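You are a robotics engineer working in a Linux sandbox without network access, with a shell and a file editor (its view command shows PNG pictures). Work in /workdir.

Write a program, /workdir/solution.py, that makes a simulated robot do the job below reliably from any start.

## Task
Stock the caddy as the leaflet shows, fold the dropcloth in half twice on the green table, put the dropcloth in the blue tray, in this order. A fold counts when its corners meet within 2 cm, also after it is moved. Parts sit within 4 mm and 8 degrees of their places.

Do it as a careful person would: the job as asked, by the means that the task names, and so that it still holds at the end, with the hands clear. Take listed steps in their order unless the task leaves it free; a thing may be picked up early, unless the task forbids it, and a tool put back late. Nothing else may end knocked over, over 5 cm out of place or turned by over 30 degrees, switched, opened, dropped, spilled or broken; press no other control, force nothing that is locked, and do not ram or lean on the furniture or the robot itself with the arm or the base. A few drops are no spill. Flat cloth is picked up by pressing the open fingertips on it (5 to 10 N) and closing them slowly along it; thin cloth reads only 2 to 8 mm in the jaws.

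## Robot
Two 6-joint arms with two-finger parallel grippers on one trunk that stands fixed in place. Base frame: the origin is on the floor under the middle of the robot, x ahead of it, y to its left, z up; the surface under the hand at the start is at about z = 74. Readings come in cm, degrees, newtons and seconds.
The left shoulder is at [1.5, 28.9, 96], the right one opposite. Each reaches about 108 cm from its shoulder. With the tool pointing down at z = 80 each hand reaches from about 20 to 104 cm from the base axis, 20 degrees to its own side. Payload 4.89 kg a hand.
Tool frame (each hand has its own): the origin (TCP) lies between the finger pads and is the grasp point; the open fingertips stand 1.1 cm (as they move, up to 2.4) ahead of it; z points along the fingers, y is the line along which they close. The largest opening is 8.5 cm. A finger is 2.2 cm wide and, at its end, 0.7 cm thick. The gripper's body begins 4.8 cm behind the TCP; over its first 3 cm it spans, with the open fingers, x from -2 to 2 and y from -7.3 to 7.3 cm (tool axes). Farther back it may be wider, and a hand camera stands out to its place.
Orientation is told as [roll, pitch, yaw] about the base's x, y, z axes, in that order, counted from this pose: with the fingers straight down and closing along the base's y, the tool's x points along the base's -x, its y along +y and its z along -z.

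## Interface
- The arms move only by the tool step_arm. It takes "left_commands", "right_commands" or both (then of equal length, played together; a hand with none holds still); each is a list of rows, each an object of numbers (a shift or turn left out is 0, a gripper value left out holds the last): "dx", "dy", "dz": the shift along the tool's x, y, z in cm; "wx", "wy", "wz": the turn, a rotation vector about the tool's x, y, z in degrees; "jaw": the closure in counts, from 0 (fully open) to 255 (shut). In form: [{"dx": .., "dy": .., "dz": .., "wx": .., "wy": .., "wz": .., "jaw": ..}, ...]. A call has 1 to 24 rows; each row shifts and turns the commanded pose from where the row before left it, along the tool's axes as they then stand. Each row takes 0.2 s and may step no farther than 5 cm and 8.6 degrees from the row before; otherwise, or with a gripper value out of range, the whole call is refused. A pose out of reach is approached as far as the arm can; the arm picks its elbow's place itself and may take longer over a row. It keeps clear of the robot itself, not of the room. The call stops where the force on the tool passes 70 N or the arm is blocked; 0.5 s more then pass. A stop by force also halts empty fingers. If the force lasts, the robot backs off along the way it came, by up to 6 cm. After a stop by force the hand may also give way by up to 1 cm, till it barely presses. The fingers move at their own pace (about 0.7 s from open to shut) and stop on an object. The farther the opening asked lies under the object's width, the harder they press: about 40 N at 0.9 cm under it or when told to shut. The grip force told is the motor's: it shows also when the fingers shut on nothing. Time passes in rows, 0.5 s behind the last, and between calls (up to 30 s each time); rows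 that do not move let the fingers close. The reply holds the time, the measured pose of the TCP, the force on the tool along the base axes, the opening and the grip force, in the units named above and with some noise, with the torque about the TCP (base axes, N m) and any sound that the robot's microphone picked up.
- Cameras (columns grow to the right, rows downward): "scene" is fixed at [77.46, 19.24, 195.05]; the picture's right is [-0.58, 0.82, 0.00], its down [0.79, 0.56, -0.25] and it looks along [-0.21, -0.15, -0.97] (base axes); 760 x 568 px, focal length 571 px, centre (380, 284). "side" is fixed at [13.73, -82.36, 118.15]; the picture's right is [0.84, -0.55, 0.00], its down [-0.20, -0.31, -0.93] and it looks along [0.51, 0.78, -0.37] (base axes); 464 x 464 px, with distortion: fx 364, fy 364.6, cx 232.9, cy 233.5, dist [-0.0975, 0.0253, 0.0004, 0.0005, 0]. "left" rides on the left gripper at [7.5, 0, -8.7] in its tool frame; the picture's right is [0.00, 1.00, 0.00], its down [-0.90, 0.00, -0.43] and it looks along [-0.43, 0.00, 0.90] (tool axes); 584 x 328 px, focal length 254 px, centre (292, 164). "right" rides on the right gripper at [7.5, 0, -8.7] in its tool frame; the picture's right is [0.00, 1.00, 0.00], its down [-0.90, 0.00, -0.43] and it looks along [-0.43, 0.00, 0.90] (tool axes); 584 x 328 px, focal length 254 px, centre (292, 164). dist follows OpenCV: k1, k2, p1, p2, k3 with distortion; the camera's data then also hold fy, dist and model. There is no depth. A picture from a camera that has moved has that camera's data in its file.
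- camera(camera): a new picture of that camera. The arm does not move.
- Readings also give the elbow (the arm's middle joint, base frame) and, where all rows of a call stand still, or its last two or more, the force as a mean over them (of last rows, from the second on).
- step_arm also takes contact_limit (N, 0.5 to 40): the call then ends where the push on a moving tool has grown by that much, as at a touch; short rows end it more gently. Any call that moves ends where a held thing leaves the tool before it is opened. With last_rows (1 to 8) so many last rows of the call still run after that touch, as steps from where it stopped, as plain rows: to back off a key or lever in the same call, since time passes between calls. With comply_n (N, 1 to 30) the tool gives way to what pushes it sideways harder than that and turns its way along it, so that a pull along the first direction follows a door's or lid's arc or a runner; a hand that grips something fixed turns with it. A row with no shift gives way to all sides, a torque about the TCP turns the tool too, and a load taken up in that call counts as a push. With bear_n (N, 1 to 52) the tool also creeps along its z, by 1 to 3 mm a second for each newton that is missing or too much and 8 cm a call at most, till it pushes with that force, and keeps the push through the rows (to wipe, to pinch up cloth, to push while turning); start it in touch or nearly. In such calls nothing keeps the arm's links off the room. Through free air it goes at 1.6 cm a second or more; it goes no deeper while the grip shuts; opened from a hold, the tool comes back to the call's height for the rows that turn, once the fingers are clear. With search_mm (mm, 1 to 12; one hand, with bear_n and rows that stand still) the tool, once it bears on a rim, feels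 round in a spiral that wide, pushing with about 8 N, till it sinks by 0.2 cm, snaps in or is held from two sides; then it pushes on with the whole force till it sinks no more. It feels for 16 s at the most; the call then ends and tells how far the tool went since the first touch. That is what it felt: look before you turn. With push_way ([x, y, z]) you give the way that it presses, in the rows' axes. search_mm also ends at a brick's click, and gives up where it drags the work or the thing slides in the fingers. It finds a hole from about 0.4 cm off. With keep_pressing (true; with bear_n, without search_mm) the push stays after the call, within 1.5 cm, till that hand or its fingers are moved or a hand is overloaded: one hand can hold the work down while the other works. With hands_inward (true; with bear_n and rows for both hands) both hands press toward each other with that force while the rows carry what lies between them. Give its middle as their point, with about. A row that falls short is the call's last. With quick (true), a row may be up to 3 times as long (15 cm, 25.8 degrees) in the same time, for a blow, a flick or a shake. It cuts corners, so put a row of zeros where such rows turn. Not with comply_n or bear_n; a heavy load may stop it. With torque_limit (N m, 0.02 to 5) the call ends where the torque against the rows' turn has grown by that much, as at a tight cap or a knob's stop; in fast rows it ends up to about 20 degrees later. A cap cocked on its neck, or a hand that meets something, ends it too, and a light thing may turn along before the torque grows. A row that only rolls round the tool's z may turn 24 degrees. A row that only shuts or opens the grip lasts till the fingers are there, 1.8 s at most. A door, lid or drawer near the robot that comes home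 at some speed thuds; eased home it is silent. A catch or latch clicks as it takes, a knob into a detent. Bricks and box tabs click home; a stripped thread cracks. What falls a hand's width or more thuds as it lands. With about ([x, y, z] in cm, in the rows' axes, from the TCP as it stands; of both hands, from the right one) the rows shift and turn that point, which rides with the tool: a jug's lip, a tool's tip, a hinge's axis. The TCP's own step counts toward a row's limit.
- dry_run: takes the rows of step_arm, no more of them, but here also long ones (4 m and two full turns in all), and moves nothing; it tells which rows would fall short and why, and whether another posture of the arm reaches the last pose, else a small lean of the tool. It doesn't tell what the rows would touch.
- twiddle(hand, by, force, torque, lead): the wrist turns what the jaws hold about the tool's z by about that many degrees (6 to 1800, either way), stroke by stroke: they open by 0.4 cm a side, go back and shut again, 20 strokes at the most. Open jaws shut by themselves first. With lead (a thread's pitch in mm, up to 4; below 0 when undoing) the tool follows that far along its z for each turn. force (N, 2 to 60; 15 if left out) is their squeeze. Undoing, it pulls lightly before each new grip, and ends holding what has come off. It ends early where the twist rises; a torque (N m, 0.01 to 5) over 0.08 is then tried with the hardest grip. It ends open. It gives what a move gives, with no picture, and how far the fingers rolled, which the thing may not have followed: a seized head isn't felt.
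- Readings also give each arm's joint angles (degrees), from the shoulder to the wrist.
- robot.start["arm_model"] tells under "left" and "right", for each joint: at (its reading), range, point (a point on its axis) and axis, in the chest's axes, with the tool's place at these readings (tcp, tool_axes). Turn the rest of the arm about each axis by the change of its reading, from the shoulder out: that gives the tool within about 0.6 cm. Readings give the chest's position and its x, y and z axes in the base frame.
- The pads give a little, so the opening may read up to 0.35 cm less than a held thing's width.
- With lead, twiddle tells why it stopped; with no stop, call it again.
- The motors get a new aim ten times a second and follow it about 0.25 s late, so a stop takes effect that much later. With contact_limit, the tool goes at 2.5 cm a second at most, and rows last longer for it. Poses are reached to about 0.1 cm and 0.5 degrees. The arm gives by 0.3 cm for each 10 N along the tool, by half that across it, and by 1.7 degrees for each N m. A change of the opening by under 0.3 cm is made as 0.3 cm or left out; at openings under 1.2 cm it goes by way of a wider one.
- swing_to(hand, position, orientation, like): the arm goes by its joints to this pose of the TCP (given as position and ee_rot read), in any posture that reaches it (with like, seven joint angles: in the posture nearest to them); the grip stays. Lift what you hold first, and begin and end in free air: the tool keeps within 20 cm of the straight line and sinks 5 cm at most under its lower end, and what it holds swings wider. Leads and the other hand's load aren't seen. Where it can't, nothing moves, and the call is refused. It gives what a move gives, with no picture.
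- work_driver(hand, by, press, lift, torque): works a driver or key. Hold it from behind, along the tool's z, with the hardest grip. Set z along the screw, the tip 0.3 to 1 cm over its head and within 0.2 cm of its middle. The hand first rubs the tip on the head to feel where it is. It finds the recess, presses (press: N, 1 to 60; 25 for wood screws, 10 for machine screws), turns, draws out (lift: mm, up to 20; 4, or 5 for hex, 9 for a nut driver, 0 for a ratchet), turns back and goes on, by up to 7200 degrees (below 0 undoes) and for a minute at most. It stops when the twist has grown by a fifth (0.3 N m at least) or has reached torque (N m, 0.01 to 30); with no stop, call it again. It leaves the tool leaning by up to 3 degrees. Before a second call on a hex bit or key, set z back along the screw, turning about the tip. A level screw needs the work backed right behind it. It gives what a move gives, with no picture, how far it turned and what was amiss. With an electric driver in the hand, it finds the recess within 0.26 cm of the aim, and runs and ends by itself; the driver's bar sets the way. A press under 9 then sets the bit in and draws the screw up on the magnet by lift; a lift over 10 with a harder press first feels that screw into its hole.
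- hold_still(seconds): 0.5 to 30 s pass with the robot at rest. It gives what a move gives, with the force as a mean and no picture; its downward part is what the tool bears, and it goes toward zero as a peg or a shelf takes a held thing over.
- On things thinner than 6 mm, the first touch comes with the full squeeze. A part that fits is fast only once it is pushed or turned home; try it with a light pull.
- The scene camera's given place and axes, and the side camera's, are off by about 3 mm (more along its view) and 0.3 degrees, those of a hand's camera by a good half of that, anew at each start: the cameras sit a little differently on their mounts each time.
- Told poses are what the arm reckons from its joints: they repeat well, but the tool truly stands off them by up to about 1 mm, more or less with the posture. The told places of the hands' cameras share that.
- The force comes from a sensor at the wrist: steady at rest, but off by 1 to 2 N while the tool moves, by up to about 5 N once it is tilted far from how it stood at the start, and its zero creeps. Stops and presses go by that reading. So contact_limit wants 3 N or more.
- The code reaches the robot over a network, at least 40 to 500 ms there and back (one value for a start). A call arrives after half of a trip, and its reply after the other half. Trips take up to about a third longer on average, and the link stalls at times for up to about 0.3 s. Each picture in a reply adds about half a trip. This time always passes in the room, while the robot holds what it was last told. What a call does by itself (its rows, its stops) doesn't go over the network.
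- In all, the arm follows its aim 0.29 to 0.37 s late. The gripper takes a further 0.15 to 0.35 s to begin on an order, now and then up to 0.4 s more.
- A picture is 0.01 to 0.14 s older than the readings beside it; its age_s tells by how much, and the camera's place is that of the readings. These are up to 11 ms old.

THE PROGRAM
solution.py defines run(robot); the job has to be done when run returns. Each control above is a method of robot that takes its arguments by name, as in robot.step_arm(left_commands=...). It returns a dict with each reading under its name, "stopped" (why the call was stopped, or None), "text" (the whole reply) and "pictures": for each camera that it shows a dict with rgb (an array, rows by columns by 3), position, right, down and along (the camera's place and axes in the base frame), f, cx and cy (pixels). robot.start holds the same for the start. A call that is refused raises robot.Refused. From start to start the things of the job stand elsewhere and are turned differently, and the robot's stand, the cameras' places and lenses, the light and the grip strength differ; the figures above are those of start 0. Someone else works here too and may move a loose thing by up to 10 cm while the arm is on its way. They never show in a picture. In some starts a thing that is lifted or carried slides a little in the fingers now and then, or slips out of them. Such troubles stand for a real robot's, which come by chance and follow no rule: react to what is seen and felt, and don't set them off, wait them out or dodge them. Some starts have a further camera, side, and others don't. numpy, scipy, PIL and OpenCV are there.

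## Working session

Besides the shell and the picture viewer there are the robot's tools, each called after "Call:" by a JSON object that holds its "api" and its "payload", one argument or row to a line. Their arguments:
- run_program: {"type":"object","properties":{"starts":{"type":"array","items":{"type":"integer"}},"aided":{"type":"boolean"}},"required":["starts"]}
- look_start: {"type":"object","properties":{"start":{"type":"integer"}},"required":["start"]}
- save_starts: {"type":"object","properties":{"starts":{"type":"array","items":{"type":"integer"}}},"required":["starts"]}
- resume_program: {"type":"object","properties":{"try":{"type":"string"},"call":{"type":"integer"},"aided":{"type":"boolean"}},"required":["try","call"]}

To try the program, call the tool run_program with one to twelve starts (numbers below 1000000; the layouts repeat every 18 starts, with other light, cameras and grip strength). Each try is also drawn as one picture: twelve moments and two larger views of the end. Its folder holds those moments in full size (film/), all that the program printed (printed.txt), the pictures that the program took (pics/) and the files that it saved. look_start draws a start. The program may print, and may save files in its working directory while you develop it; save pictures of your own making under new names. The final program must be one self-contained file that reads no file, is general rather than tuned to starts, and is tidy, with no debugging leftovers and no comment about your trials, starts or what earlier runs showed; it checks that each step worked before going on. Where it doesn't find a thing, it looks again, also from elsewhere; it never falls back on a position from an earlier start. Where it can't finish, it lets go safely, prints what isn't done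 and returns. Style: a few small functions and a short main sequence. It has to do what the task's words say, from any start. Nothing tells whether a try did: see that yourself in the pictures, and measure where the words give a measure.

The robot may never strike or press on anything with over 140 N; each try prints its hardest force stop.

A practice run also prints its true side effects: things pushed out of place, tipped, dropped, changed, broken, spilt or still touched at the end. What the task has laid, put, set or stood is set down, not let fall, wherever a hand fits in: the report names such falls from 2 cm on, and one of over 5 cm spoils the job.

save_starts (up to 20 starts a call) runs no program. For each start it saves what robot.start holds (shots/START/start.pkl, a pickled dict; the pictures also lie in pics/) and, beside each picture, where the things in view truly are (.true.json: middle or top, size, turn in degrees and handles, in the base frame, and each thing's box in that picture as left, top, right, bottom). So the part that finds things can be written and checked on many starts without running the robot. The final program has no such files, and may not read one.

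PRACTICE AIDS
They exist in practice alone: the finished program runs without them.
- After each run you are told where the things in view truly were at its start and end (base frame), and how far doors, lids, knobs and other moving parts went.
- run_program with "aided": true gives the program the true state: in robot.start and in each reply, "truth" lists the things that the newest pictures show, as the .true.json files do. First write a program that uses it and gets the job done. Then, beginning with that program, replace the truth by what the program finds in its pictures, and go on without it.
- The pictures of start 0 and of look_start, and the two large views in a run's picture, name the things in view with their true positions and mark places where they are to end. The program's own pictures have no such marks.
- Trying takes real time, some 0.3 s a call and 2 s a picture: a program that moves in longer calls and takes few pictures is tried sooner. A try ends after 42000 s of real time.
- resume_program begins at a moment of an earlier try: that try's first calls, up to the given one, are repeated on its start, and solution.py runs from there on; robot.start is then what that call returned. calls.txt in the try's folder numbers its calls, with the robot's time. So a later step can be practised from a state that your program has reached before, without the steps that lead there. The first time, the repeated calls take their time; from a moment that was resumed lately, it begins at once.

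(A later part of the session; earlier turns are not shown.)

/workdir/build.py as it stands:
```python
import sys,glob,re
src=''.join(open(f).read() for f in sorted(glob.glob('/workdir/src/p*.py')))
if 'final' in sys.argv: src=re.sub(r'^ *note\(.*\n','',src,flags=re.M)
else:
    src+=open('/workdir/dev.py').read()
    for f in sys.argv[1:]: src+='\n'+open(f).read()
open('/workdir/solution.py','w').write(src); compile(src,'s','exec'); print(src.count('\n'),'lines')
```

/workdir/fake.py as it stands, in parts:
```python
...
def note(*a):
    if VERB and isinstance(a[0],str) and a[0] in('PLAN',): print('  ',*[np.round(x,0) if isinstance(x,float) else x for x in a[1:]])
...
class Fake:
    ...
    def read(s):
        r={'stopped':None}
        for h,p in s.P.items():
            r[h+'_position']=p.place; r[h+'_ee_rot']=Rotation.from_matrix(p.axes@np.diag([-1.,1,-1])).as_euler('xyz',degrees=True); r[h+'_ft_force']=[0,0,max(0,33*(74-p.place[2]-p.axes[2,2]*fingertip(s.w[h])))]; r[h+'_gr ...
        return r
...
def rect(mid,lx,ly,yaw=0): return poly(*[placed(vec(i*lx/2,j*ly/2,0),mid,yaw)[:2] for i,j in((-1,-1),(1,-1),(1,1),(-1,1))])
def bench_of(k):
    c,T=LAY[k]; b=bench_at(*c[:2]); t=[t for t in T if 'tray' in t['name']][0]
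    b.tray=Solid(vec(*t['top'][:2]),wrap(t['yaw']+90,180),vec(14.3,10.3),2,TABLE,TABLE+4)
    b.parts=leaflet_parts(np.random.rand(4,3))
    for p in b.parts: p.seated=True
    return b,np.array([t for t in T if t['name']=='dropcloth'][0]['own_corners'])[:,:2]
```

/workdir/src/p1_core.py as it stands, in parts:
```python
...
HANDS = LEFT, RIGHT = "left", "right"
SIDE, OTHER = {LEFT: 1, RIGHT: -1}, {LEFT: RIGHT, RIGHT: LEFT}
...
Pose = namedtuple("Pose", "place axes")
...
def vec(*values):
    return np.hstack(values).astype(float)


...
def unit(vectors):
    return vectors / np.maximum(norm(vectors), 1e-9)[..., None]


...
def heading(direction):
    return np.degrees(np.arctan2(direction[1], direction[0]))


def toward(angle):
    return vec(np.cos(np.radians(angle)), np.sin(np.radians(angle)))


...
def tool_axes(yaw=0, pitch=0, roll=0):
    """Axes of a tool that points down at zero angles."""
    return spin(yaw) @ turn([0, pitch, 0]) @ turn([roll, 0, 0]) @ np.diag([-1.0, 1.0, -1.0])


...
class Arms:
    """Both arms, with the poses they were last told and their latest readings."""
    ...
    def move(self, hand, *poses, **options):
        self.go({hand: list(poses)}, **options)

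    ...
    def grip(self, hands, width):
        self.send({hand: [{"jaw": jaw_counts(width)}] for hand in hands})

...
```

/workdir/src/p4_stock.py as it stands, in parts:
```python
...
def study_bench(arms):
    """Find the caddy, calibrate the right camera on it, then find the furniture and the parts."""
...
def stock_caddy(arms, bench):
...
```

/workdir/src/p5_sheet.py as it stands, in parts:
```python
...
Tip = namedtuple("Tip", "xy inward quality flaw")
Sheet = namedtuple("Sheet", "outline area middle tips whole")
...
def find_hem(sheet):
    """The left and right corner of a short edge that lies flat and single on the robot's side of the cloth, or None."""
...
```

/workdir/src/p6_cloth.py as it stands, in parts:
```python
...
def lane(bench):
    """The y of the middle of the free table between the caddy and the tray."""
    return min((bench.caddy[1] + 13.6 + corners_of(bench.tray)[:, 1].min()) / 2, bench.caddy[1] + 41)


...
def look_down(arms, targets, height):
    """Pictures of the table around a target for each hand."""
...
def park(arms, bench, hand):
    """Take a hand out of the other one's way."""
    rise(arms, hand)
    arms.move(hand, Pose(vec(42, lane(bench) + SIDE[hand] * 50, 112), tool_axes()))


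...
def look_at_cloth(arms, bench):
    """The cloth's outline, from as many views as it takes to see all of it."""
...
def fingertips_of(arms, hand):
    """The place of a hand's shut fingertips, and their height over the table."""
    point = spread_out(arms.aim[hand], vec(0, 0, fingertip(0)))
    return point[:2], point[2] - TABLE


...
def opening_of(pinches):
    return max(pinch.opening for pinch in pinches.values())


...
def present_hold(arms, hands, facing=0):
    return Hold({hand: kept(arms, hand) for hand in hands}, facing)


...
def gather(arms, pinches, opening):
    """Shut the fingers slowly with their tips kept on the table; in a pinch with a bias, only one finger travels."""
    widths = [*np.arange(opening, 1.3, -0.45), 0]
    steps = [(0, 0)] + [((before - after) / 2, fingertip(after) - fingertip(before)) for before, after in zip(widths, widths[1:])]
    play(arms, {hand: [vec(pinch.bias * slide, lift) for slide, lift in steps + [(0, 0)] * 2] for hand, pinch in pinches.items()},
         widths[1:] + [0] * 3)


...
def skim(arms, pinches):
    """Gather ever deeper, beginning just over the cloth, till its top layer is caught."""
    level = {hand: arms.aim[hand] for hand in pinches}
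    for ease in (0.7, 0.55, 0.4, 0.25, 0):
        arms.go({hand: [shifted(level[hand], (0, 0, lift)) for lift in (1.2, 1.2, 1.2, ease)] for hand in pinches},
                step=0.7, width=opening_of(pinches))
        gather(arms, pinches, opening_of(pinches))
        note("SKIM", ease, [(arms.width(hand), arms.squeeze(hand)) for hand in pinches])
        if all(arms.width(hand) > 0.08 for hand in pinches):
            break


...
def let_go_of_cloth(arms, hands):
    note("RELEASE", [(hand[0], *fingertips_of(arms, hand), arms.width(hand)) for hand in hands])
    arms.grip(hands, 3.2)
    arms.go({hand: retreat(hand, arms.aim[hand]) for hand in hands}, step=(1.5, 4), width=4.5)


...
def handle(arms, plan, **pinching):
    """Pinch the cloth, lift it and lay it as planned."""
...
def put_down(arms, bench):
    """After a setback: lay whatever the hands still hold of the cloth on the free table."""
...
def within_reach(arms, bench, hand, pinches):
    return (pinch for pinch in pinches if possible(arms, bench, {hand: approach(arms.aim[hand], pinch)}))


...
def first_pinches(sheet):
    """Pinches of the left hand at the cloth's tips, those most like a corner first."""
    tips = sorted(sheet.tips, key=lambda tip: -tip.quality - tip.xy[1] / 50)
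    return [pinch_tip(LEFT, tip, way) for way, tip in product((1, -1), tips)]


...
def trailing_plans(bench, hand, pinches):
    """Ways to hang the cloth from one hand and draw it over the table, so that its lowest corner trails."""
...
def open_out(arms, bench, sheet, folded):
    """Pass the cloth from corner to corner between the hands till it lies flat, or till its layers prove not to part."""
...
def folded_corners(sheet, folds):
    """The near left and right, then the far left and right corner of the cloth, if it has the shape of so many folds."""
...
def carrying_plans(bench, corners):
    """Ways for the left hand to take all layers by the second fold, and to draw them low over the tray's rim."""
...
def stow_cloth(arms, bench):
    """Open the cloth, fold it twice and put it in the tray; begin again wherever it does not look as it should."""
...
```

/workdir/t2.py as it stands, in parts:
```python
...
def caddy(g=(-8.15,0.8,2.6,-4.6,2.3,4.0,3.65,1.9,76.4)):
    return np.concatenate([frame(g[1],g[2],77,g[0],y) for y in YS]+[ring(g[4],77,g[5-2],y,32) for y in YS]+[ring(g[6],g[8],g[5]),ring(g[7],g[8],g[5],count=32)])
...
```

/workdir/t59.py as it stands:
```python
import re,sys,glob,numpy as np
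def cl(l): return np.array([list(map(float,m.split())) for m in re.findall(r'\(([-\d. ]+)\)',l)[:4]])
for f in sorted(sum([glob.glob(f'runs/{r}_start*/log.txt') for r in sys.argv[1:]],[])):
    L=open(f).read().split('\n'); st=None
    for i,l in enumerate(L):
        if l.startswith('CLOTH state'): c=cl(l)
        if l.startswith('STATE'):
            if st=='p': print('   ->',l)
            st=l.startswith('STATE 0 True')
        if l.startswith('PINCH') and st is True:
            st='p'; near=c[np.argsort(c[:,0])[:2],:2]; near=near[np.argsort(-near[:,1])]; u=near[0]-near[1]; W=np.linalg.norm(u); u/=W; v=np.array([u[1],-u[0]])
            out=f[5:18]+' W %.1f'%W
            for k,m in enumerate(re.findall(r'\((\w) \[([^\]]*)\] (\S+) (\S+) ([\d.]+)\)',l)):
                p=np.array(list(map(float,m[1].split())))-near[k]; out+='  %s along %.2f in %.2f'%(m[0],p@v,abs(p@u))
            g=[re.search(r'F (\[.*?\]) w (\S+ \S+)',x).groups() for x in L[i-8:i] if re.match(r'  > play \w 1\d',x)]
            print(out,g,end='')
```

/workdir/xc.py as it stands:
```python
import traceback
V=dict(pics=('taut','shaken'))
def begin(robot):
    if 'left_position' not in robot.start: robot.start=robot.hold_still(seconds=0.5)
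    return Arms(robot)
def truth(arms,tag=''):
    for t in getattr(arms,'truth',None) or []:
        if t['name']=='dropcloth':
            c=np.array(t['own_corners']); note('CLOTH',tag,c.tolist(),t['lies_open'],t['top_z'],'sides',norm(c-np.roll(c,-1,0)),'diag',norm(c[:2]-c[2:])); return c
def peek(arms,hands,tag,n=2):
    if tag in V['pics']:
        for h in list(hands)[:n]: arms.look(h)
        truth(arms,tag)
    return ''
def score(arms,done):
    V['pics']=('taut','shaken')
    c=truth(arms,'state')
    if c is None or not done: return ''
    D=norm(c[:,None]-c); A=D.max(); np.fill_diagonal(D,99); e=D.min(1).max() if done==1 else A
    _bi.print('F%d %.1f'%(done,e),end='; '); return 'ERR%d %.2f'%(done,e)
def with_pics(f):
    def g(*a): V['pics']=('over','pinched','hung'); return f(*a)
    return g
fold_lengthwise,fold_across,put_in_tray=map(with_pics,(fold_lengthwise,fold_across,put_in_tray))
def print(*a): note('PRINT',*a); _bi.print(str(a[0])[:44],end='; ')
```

```bash
cd /workdir; python3 - <<'E'
s=open('src/p6_cloth.py').read()
a='''        gather(arms, pinches, opening_of(pinches))
        note("SKIM"'''
assert a in s
s=s.replace(a,'''        gather(arms, pinches, opening_of(pinches))
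        arms.grip(pinches, 0)
        note("SKIM"''')
open('src/p6_cloth.py','w').write(s)
E
cat > x2.py <<'E'
BUDGET=135*60
class Late(Exception): pass
_choose=choose
def choose(arms,bench,plans):
    V['kind']=k=plans.__name__
    if _tm.time()-_T0>BUDGET+(15*60 if k in('folding_plans','carrying_plans','spreading_plans') else 0): raise Late()
    p=_choose(arms,bench,plans)
    if p: _bi.print(k[0],end='')
    return p
def run(robot):
    arms=begin(robot)
    try:
        arms.move(LEFT, Pose(vec(45, 45, 108), tool_axes()))
        bench=study_bench(arms)
        try: stock_caddy(arms,bench)
        except Unfinished as e: print(e)
        note('STOCKED',[p.seated for p in bench.parts])
        stow_cloth(arms,bench); score(arms,3); _bi.print('DONE',end='; '); note('DONE')
        if _tm.time()-_T0<BUDGET-15*60:
            try: open_out(arms,bench,look_at_cloth(arms,bench),True)
            except Setback as e: print(e); put_down(arms,bench)
            stow_cloth(arms,bench); score(arms,3); _bi.print('DONE2')
    except Late: _bi.print('late')
    except Exception as e: note('EXC',traceback.format_exc()); _bi.print('EXC',repr(e)[:90])
E
cat > t51.py <<'E'
exec(open('fake.py').read())
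import traceback
def peek(*a): pass
V={}
VERB='v' in sys.argv
def attempt(name,f,*a):
    R.fails.clear(); n=R.rows; t=time.process_time(); R.cpu=0; P_.clear()
    try: r=f(*a); print(' ',name+''.join(P_),'(%d) cpu%.0f;'%(len(R.fails),time.process_time()-t-R.cpu),end=''); return r
    except Setback as e: print(name,'FAILED',e,len(R.fails),R.fails[:3]); raise
def timed(f):
    def g(s,**k):
        t=time.process_time(); r=f(s,**k); s.cpu=getattr(s,'cpu',0)+time.process_time()-t; return r
    return g
Fake.dry_run=timed(Fake.dry_run); Fake.step_arm=timed(Fake.step_arm)
P_=[]; _c=choose
def choose(a,b,plans):
    p=_c(a,b,plans)
    if plans.__name__[0]=='h': P_.append(str([round(p.hold.pinches[h].yaw+p.hold.pinches[h].turn) for h in HANDS]).replace(' ','') if p else '[-]')
    return p
def past(h):
    for back in (23,42): look_down(arms,{OTHER[h]:vec(max(fingertips_of(arms,h)[0][0]-back,30),lane(b)+SIDE[OTHER[h]]*5)},54)
def both(): look_down(arms,{h:vec(b.caddy[0]+8,lane(b)+SIDE[h]*15) for h in HANDS},50)
def pull_taut(arms): return present_hold(arms,HANDS).span
def step(name,rel):
    global straight_run,H,T,ENDS
    past(H); hx=fingertips_of(arms,H)[0]; tips=[]
    if rel is not None:
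        rel=vec(rel[0],rel[1]*SIDE[OTHER[H]]); inw=heading(-rel)+(0 if T is None else 45*SIDE[OTHER[H]]); tips=[Tip(hx+rel,toward(inw),1,0.3)]
    straight_run=lambda o,xy,side,most: xy+18*unit(hx-xy)
    H,T=attempt(name+H[0],pass_on,arms,b,Sheet(None,0,0,tips,True),H,T)
    return np.array([fingertips_of(arms,x)[0] for x in HANDS])
_sr=straight_run
for k in [int(a) for a in sys.argv[1:] if a.isdigit()]:
  try:
    b,c=bench_of(k); R=Fake(); arms=Arms(R); print('\nLAYOUT',k,b.caddy[:2],'lane %.0f'%(lane(b)-b.caddy[1]),end=''); both()
    sh=Sheet(None,0,0,[Tip(c[i],unit(c.mean(0)-c[i]),1,0.3) for i in(3,1)],True)
    park(arms,b,RIGHT); attempt('trail',lambda:handle(arms,choose(arms,b,trailing_plans(b,LEFT,within_reach(arms,b,LEFT,first_pinches(sh)))),top_layer=True)); H,T=LEFT,None
    step('diag',(-36,22))
    if 'mirror' in sys.argv: step('trail',None); step('diag',(-38,14))
    if 'long' in sys.argv: step('long',(-28,33)); ends=step('short',(-29,-1))
    elif 'again' in sys.argv: step('short',(-25,18)); step('long',(-43,-1)); step('short',(-29,-1)); step('trail',None); continue
    else: ends=step('short',(-25,18))
    if 'fold' not in sys.argv: continue
    straight_run=_sr; h=H
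    d=toward(heading(ends[0]-ends[1])-90); end=np.mean(ends,0)
    past(h); let_go_of_cloth(arms,[h]); both()
    hem=find_hem(rect(end-d*21,46,35,heading(d))); print(' hem',(hem-b.corner).round().tolist(),end='')
    attempt('F1',fold_lengthwise,arms,b,hem); m=np.mean([fingertips_of(arms,x)[0] for x in HANDS],0); both()
    attempt('F2',fold_across,arms,b,folded_corners(rect(m-(12.5,0),25.5,35.3),1)); m=np.mean([fingertips_of(arms,x)[0] for x in HANDS],0); both()
    park(arms,b,RIGHT)
    attempt('carry',lambda:handle(arms,choose(arms,b,carrying_plans(b,folded_corners(rect(m-(9,0),18,25.7),2))),force=10)); let_go_of_cloth(arms,[LEFT])
  except Setback: print(traceback.format_exc()[-200:],R.fails[-2:])
E
(time python3 t51.py long fold 0 1 2 3 4 5 6 7 8 > v/o1.txt 2>&1) & python3 t51.py long fold 9 10 11 12 13 14 15 16 17 > v/o2.txt 2>&1; wait; cat v/o1.txt v/o2.txt | cut -c1-330
```

```text
LAYOUT 0 [ 44. -28.] lane 38  trail (0) cpu0;  diagl[0,0] (0) cpu0;  longr[-150,0] (0) cpu0;  shortl[30,90] (0) cpu0; hem [[5.0, 78.0], [14.0, 44.0]]  F1 (0) cpu0;  F2 (0) cpu0;  carry (0) cpu0;
LAYOUT 1 [ 54. -23.] lane 41  trail (0) cpu0;  diagl[0,0] (0) cpu0;  longr[-150,0] (0) cpu0;  shortl[30,90] (0) cpu0; hem [[8.0, 81.0], [8.0, 46.0]]  F1 (0) cpu0;  F2 (0) cpu0;  carry (0) cpu0;
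LAYOUT 2 [ 34. -23.] lane 39  trail (0) cpu0;  diagl[0,0] (0) cpu0;  longr[-150,0] (1) cpu0;  shortl[30,90] (0) cpu1; hem [[4.0, 79.0], [4.0, 44.0]]  F1 (0) cpu0;  F2 (0) cpu0;  carry (0) cpu0;
LAYOUT 3 [ 39. -33.] lane 38  trail (0) cpu0;  diagl[0,0] (0) cpu0;  longr[-150,0] (0) cpu0;  shortl[30,90] (0) cpu1; hem [[5.0, 79.0], [5.0, 44.0]]  F1 (0) cpu0;  F2 (0) cpu0;  carry (0) cpu0;
LAYOUT 4 [ 39. -28.] lane 41  trail (0) cpu0;  diagl[0,0] (0) cpu0;  longr[-150,0] (0) cpu0;  shortl[30,90] (0) cpu0; hem [[11.0, 87.0], [11.0, 52.0]]  F1 (0) cpu0;  F2 (0) cpu0;  carry (0) cpu0;
LAYOUT 5 [ 39. -38.] lane 41  trail (0) cpu0;  diagl[0,0] (0) cpu0;  longr[-150,0] (0) cpu0;  shortl[30,90] (0) cpu0; hem [[11.0, 87.0], [11.0, 52.0]]  F1 (0) cpu0;  F2 (0) cpu0;  carry (0) cpu0;
LAYOUT 6 [ 54. -33.] lane 40  trail (0) cpu0;  diagl[0,0] (0) cpu0;  longr[-150,0] (0) cpu0;  shortl[30,90] (0) cpu0; hem [[8.0, 81.0], [8.0, 46.0]]  F1 (0) cpu0;  F2 (0) cpu0;  carry (0) cpu0;
LAYOUT 7 [ 39. -33.] lane 40  trail (0) cpu0;  diagl[0,0] (0) cpu0;  longr[-150,0] (0) cpu0;  shortl[30,90] (0) cpu0; hem [[10.0, 82.0], [14.0, 47.0]]  F1 (0) cpu0;  F2 (0) cpu0;  carry (0) cpu0;
LAYOUT 8 [ 49. -33.] lane 41  trail (0) cpu0;  diagl[0,0] (0) cpu0;  longr[-150,0] (0) cpu0;  shortl[30,90] (0) cpu1; hem [[7.0, 82.0], [11.0, 47.0]]  F1 (0) cpu0;  F2 (0) cpu0;  carry (0) cpu0;
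LAYOUT 9 [ 49. -38.] lane 39  trail (0) cpu0;  diagl[0,0] (0) cpu0;  longr[-150,0] (0) cpu0;  shortl[30,90] (0) cpu0; hem [[7.0, 82.0], [11.0, 47.0]]  F1 (0) cpu0;  F2 (0) cpu0;  carry (0) cpu0;
LAYOUT 10 [ 54. -38.] lane 37  trail (0) cpu0;  diagl[0,0] (0) cpu0;  longr[-150,0] (0) cpu0;  shortl[30,90] (0) cpu1; hem [[5.0, 78.0], [14.0, 44.0]]  F1 (0) cpu0;  F2 (0) cpu0;  carry (0) cpu0;
LAYOUT 11 [ 44. -33.] lane 41  trail (0) cpu0;  diagl[0,0] (0) cpu0;  longr[-150,0] (0) cpu0;  shortl[30,90] (0) cpu0; hem [[8.0, 87.0], [8.0, 52.0]]  F1 (0) cpu0;  F2 (0) cpu0;  carry (0) cpu0;
LAYOUT 12 [ 54. -48.] lane 41  trail (0) cpu0;  diagl[0,0] (0) cpu0;  longr[-150,0] (0) cpu0;  shortl[30,90] (0) cpu0; hem [[8.0, 87.0], [8.0, 52.0]]  F1 (0) cpu0;  F2 (0) cpu0;  carry (0) cpu0;
LAYOUT 13 [ 39. -48.] lane 41  trail (0) cpu0;  diagl[0,0] (0) cpu0;  longr[-150,0] (0) cpu0;  shortl[30,90] (0) cpu0; hem [[11.0, 87.0], [11.0, 52.0]]  F1 (0) cpu0;  F2 (0) cpu1;  carry (0) cpu0;
LAYOUT 14 [ 49. -33.] lane 41  trail (0) cpu0;  diagl[0,0] (0) cpu0;  longr[-150,0] (0) cpu0;  shortl[30,90] (0) cpu0; hem [[8.0, 87.0], [8.0, 52.0]]  F1 (0) cpu0;  F2 (0) cpu0;  carry (0) cpu0;
LAYOUT 15 [ 39. -48.] lane 40  trail (0) cpu0;  diagl[0,0] (0) cpu0;  longr[-150,0] (0) cpu0;  shortl[30,90] (0) cpu0; hem [[8.0, 76.0], [17.0, 42.0]]  F1 (0) cpu0;  F2 (0) cpu1;  carry (0) cpu0;
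LAYOUT 16 [ 44. -38.] lane 41  trail (0) cpu0;  diagl[0,0] (0) cpu0;  longr[-150,0] (0) cpu0;  shortl[30,90] (0) cpu0; hem [[8.0, 87.0], [8.0, 52.0]]  F1 (0) cpu0;  F2 (0) cpu0;  carry (0) cpu0;
LAYOUT 17 [ 44. -33.] lane 41  trail (0) cpu0;  diagl[0,0] (0) cpu0;  longr[-150,0] (0) cpu0;  shortl[30,90] (0) cpu0; hem [[8.0, 87.0], [8.0, 52.0]]  F1 (0) cpu0;  F2 (0) cpu0;  carry (0) cpu0;
real	0m35.993s
user	0m34.696s
sys	0m0.880s
```

```bash
cd /workdir; python3 t51.py mirror again 0 1 2 3 4 5 6 7 8 9 10 11 12 13 14 15 16 17 > v/o1.txt 2>&1 & python3 t51.py mirror long 0 1 2 3 4 5 6 7 8 9 10 11 12 13 14 15 16 17 > v/o2.txt 2>&1; wait; cat v/o1.txt v/o2.txt | sed 's/ cpu0//g; s/ (0)//g' | cut -c1-250; python3 t51.py again 0 1 2 3 4 5 6 7 8 9 10 11 12 13 14 15 16 17 | sed 's/ cpu0//g; s/ (0)//g' | cut -c1-250
```

```text
LAYOUT 0 [ 44. -28.] lane 38  trail;  diagl[0,0];  trailr[-];  diagr[0,0];  shortl[0,90] cpu1;  longr[-150,0];  shortl[30,90] cpu1;  trailr[-];
LAYOUT 1 [ 54. -23.] lane 41  trail;  diagl[0,0];  trailr[-];  diagr[0,0];  shortl[0,90];  longr[-150,0];  shortl[30,90];  trailr[-];
LAYOUT 2 [ 34. -23.] lane 39  trail;  diagl[0,0];  trailr[-];  diagr[0,0];  shortl[0,90] cpu1;  longr[-150,0] (1);  shortl[30,90] cpu1;  trailr[-];
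LAYOUT 3 [ 39. -33.] lane 38  trail;  diagl[0,0];  trailr[-];  diagr[0,0];  shortl[0,90] cpu1;  longr[-150,0];  shortl[30,90] cpu1;  trailr[-];
LAYOUT 4 [ 39. -28.] lane 41  trail;  diagl[0,0];  trailr[-];  diagr[0,0];  shortl[0,90];  longr[-150,0];  shortl[30,90];  trailr[-];
LAYOUT 5 [ 39. -38.] lane 41  trail;  diagl[0,0];  trailr[-];  diagr[0,0];  shortl[0,90];  longr[-150,0];  shortl[30,90];  trailr[-];
LAYOUT 6 [ 54. -33.] lane 40  trail;  diagl[0,0];  trailr[-];  diagr[0,0];  shortl[0,90];  longr[-150,0];  shortl[30,90];  trailr[-];
LAYOUT 7 [ 39. -33.] lane 40  trail;  diagl[0,0];  trailr[-];  diagr[0,0];  shortl[0,90];  longr[-150,0];  shortl[30,90];  trailr[-];
LAYOUT 8 [ 49. -33.] lane 41  trail;  diagl[0,0];  trailr[-];  diagr[0,0];  shortl[0,90] cpu1;  longr[-150,0];  shortl[30,90];  trailr[-];
LAYOUT 9 [ 49. -38.] lane 39  trail;  diagl[0,0];  trailr[-];  diagr[0,0];  shortl[0,90] cpu1;  longr[-150,0];  shortl[30,90] cpu1;  trailr[-];
LAYOUT 10 [ 54. -38.] lane 37  trail;  diagl[0,0];  trailr[-];  diagr[0,0];  shortl[0,90] cpu1;  longr[-150,0];  shortl[30,90] cpu1;  trailr[-];
LAYOUT 11 [ 44. -33.] lane 41  trail;  diagl[0,0];  trailr[-];  diagr[0,0];  shortl[0,90] cpu1;  longr[-150,0];  shortl[30,90];  trailr[-];
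LAYOUT 12 [ 54. -48.] lane 41  trail;  diagl[0,0];  trailr[-];  diagr[0,0];  shortl[0,90];  longr[-150,0];  shortl[30,90];  trailr[-];
LAYOUT 13 [ 39. -48.] lane 41  trail;  diagl[0,0];  trailr[-];  diagr[0,0];  shortl[0,90];  longr[-150,0];  shortl[30,90];  trailr[-];
LAYOUT 14 [ 49. -33.] lane 41  trail;  diagl[0,0];  trailr[-];  diagr[0,0];  shortl[0,90];  longr[-150,0];  shortl[30,90];  trailr[-];
LAYOUT 15 [ 39. -48.] lane 40  trail;  diagl[0,0];  trailr[-];  diagr[0,0];  shortl[0,90] cpu1;  longr[-150,0];  shortl[30,90] cpu1;  trailr[-];
LAYOUT 16 [ 44. -38.] lane 41  trail;  diagl[0,0];  trailr[-];  diagr[0,0];  shortl[0,90] cpu1;  longr[-150,0];  shortl[30,90];  trailr[-];
LAYOUT 17 [ 44. -33.] lane 41  trail;  diagl[0,0];  trailr[-];  diagr[0,0];  shortl[0,90];  longr[-150,0];  shortl[30,90];  trailr[-];
LAYOUT 0 [ 44. -28.] lane 38  trail;  diagl[0,0];  trailr[-];  diagr[0,0];  longl[0,150];  shortr[-90,-30];
LAYOUT 1 [ 54. -23.] lane 41  trail;  diagl[0,0];  trailr[-];  diagr[0,0];  longl[0,150];  shortr[-90,-30] cpu1;
LAYOUT 2 [ 34. -23.] lane 39  trail;  diagl[0,0];  trailr[-];  diagr[0,0];  longl[0,150];  shortr[-90,-30] cpu1;
LAYOUT 3 [ 39. -33.] lane 38  trail;  diagl[0,0];  trailr[-];  diagr[0,0];  longl[0,150];  shortr[-90,-30] cpu1;
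LAYOUT 4 [ 39. -28.] lane 41  trail;  diagl[0,0];  trailr[-];  diagr[0,0];  longl[0,150];  shortr[-90,-30];
LAYOUT 5 [ 39. -38.] lane 41  trail;  diagl[0,0];  trailr[-];  diagr[0,0];  longl[0,150];  shortr[-90,-30];
LAYOUT 6 [ 54. -33.] lane 40  trail;  diagl[0,0];  trailr[-];  diagr[0,0];  longl[0,150];  shortr[-90,-30];
LAYOUT 7 [ 39. -33.] lane 40  trail;  diagl[0,0];  trailr[-];  diagr[0,0];  longl[0,150];  shortr[-90,-30];
LAYOUT 8 [ 49. -33.] lane 41  trail;  diagl[0,0];  trailr[-];  diagr[0,0];  longl[0,150];  shortr[-90,-30];
LAYOUT 9 [ 49. -38.] lane 39  trail;  diagl[0,0];  trailr[-];  diagr[0,0];  longl[0,150];  shortr[-90,-30];
LAYOUT 10 [ 54. -38.] lane 37  trail;  diagl[0,0];  trailr[-];  diagr[0,0];  longl[0,150];  shortr[-90,-30] cpu1;
LAYOUT 11 [ 44. -33.] lane 41  trail;  diagl[0,0];  trailr[-];  diagr[0,0];  longl[0,150];  shortr[-90,-30];
LAYOUT 12 [ 54. -48.] lane 41  trail;  diagl[0,0];  trailr[-];  diagr[0,0];  longl[0,150];  shortr[-90,-30];
LAYOUT 13 [ 39. -48.] lane 41  trail;  diagl[0,0];  trailr[-];  diagr[0,0];  longl[0,150];  shortr[-90,-30];
LAYOUT 14 [ 49. -33.] lane 41  trail;  diagl[0,0];  trailr[-];  diagr[0,0];  longl[0,150];  shortr[-90,-30];
LAYOUT 15 [ 39. -48.] lane 40  trail;  diagl[0,0];  trailr[-];  diagr[0,0];  longl[0,150];  shortr[-90,-30];
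LAYOUT 16 [ 44. -38.] lane 41  trail;  diagl[0,0];  trailr[-];  diagr[0,0];  longl[0,150];  shortr[-90,-30];
LAYOUT 17 [ 44. -33.] lane 41  trail;  diagl[0,0];  trailr[-];  diagr[0,0];  longl[0,150];  shortr[-90,-30];

LAYOUT 0 [ 44. -28.] lane 38  trail;  diagl[0,0];  shortr[-90,0];  longl[0,150];  shortr[-90,-30];  traill[-];
LAYOUT 1 [ 54. -23.] lane 41  trail;  diagl[0,0];  shortr[-90,0];  longl[-] (1);shortl FAILED there is no room to handle it 2 [('r', 1, [69.0, 34.0, 89.0], [40.0, 74.0, 2.0, 74.0, 90.0, 132.0]), ('r', 1, [69.0, 34.0, 89.0], [40.0, 74.0, 2.0, 74.0, 90
 pass_on
    handle(arms, plan)
    ~~~~~~^^^^^^^^^^^^
  File "/workdir/src/p6_cloth.py", line 300, in handle
    raise Setback("there is no room to handle it")
Setback: there is no room to handle it
 [('r', 1, [69.0, 34.0, 89.0], [40.0, 74.0, 2.0, 74.0, 90.0, 132.0]), ('r', 1, [69.0, 34.0, 89.0], [40.0, 74.0, 2.0, 74.0, 90.0, -48.0])]

LAYOUT 2 [ 34. -23.] lane 39  trail;  diagl[0,0];  shortr[-90,0] cpu1;  longl[0,150];  shortr[-90,-30] cpu1;  traill[-];
LAYOUT 3 [ 39. -33.] lane 38  trail;  diagl[0,0];  shortr[-90,0] cpu1;  longl[0,150];  shortr[-90,-30] cpu1;  traill[-];
LAYOUT 4 [ 39. -28.] lane 41  trail;  diagl[0,0];  shortr[-90,0];  longl[0,150];  shortr[-90,-30];  traill[-];
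LAYOUT 5 [ 39. -38.] lane 41  trail;  diagl[0,0];  shortr[-90,0];  longl[0,150];  shortr[-90,-30];  traill[-];
LAYOUT 6 [ 54. -33.] lane 40  trail;  diagl[0,0];  shortr[-90,0] cpu1;  longl[0,150];  shortr[-90,-30];  traill[-];
LAYOUT 7 [ 39. -33.] lane 40  trail;  diagl[0,0];  shortr[-90,0];  longl[-];  shortl[0,0];  trailr[-];
LAYOUT 8 [ 49. -33.] lane 41  trail;  diagl[0,0];  shortr[-90,0];  longl[0,150];  shortr[-90,-30];  traill[-];
LAYOUT 9 [ 49. -38.] lane 39  trail;  diagl[0,0];  shortr[-90,0];  longl[-];  shortl[0,0] cpu1;  trailr[-];
LAYOUT 10 [ 54. -38.] lane 37  trail;  diagl[0,0];  shortr[-90,0] cpu1;  longl[-];  shortl[0,0] cpu1;  trailr[-];
LAYOUT 11 [ 44. -33.] lane 41  trail;  diagl[0,0];  shortr[-90,0];  longl[0,150];  shortr[-90,-30];  traill[-];
LAYOUT 12 [ 54. -48.] lane 41  trail;  diagl[0,0];  shortr[-90,0];  longl[0,150];  shortr[-90,-30];  traill[-];
LAYOUT 13 [ 39. -48.] lane 41  trail;  diagl[0,0];  shortr[-90,0];  longl[0,150];  shortr[-90,-30];  traill[-];
LAYOUT 14 [ 49. -33.] lane 41  trail;  diagl[0,0];  shortr[-90,0];  longl[0,150];  shortr[-90,-30];  traill[-];
LAYOUT 15 [ 39. -48.] lane 40  trail;  diagl[0,0];  shortr[-90,0];  longl[0,150];  shortr[-90,-30];  traill[-];
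LAYOUT 16 [ 44. -38.] lane 41  trail;  diagl[0,0];  shortr[-90,0];  longl[0,150];  shortr[-90,-30];  traill[-];
LAYOUT 17 [ 44. -33.] lane 41  trail;  diagl[0,0];  shortr[-90,0];  longl[0,150];  shortr[-90,-30];  traill[-];
```

```bash
cd /workdir; python3 build.py xc.py x2.py
```

```text
1733 lines
```

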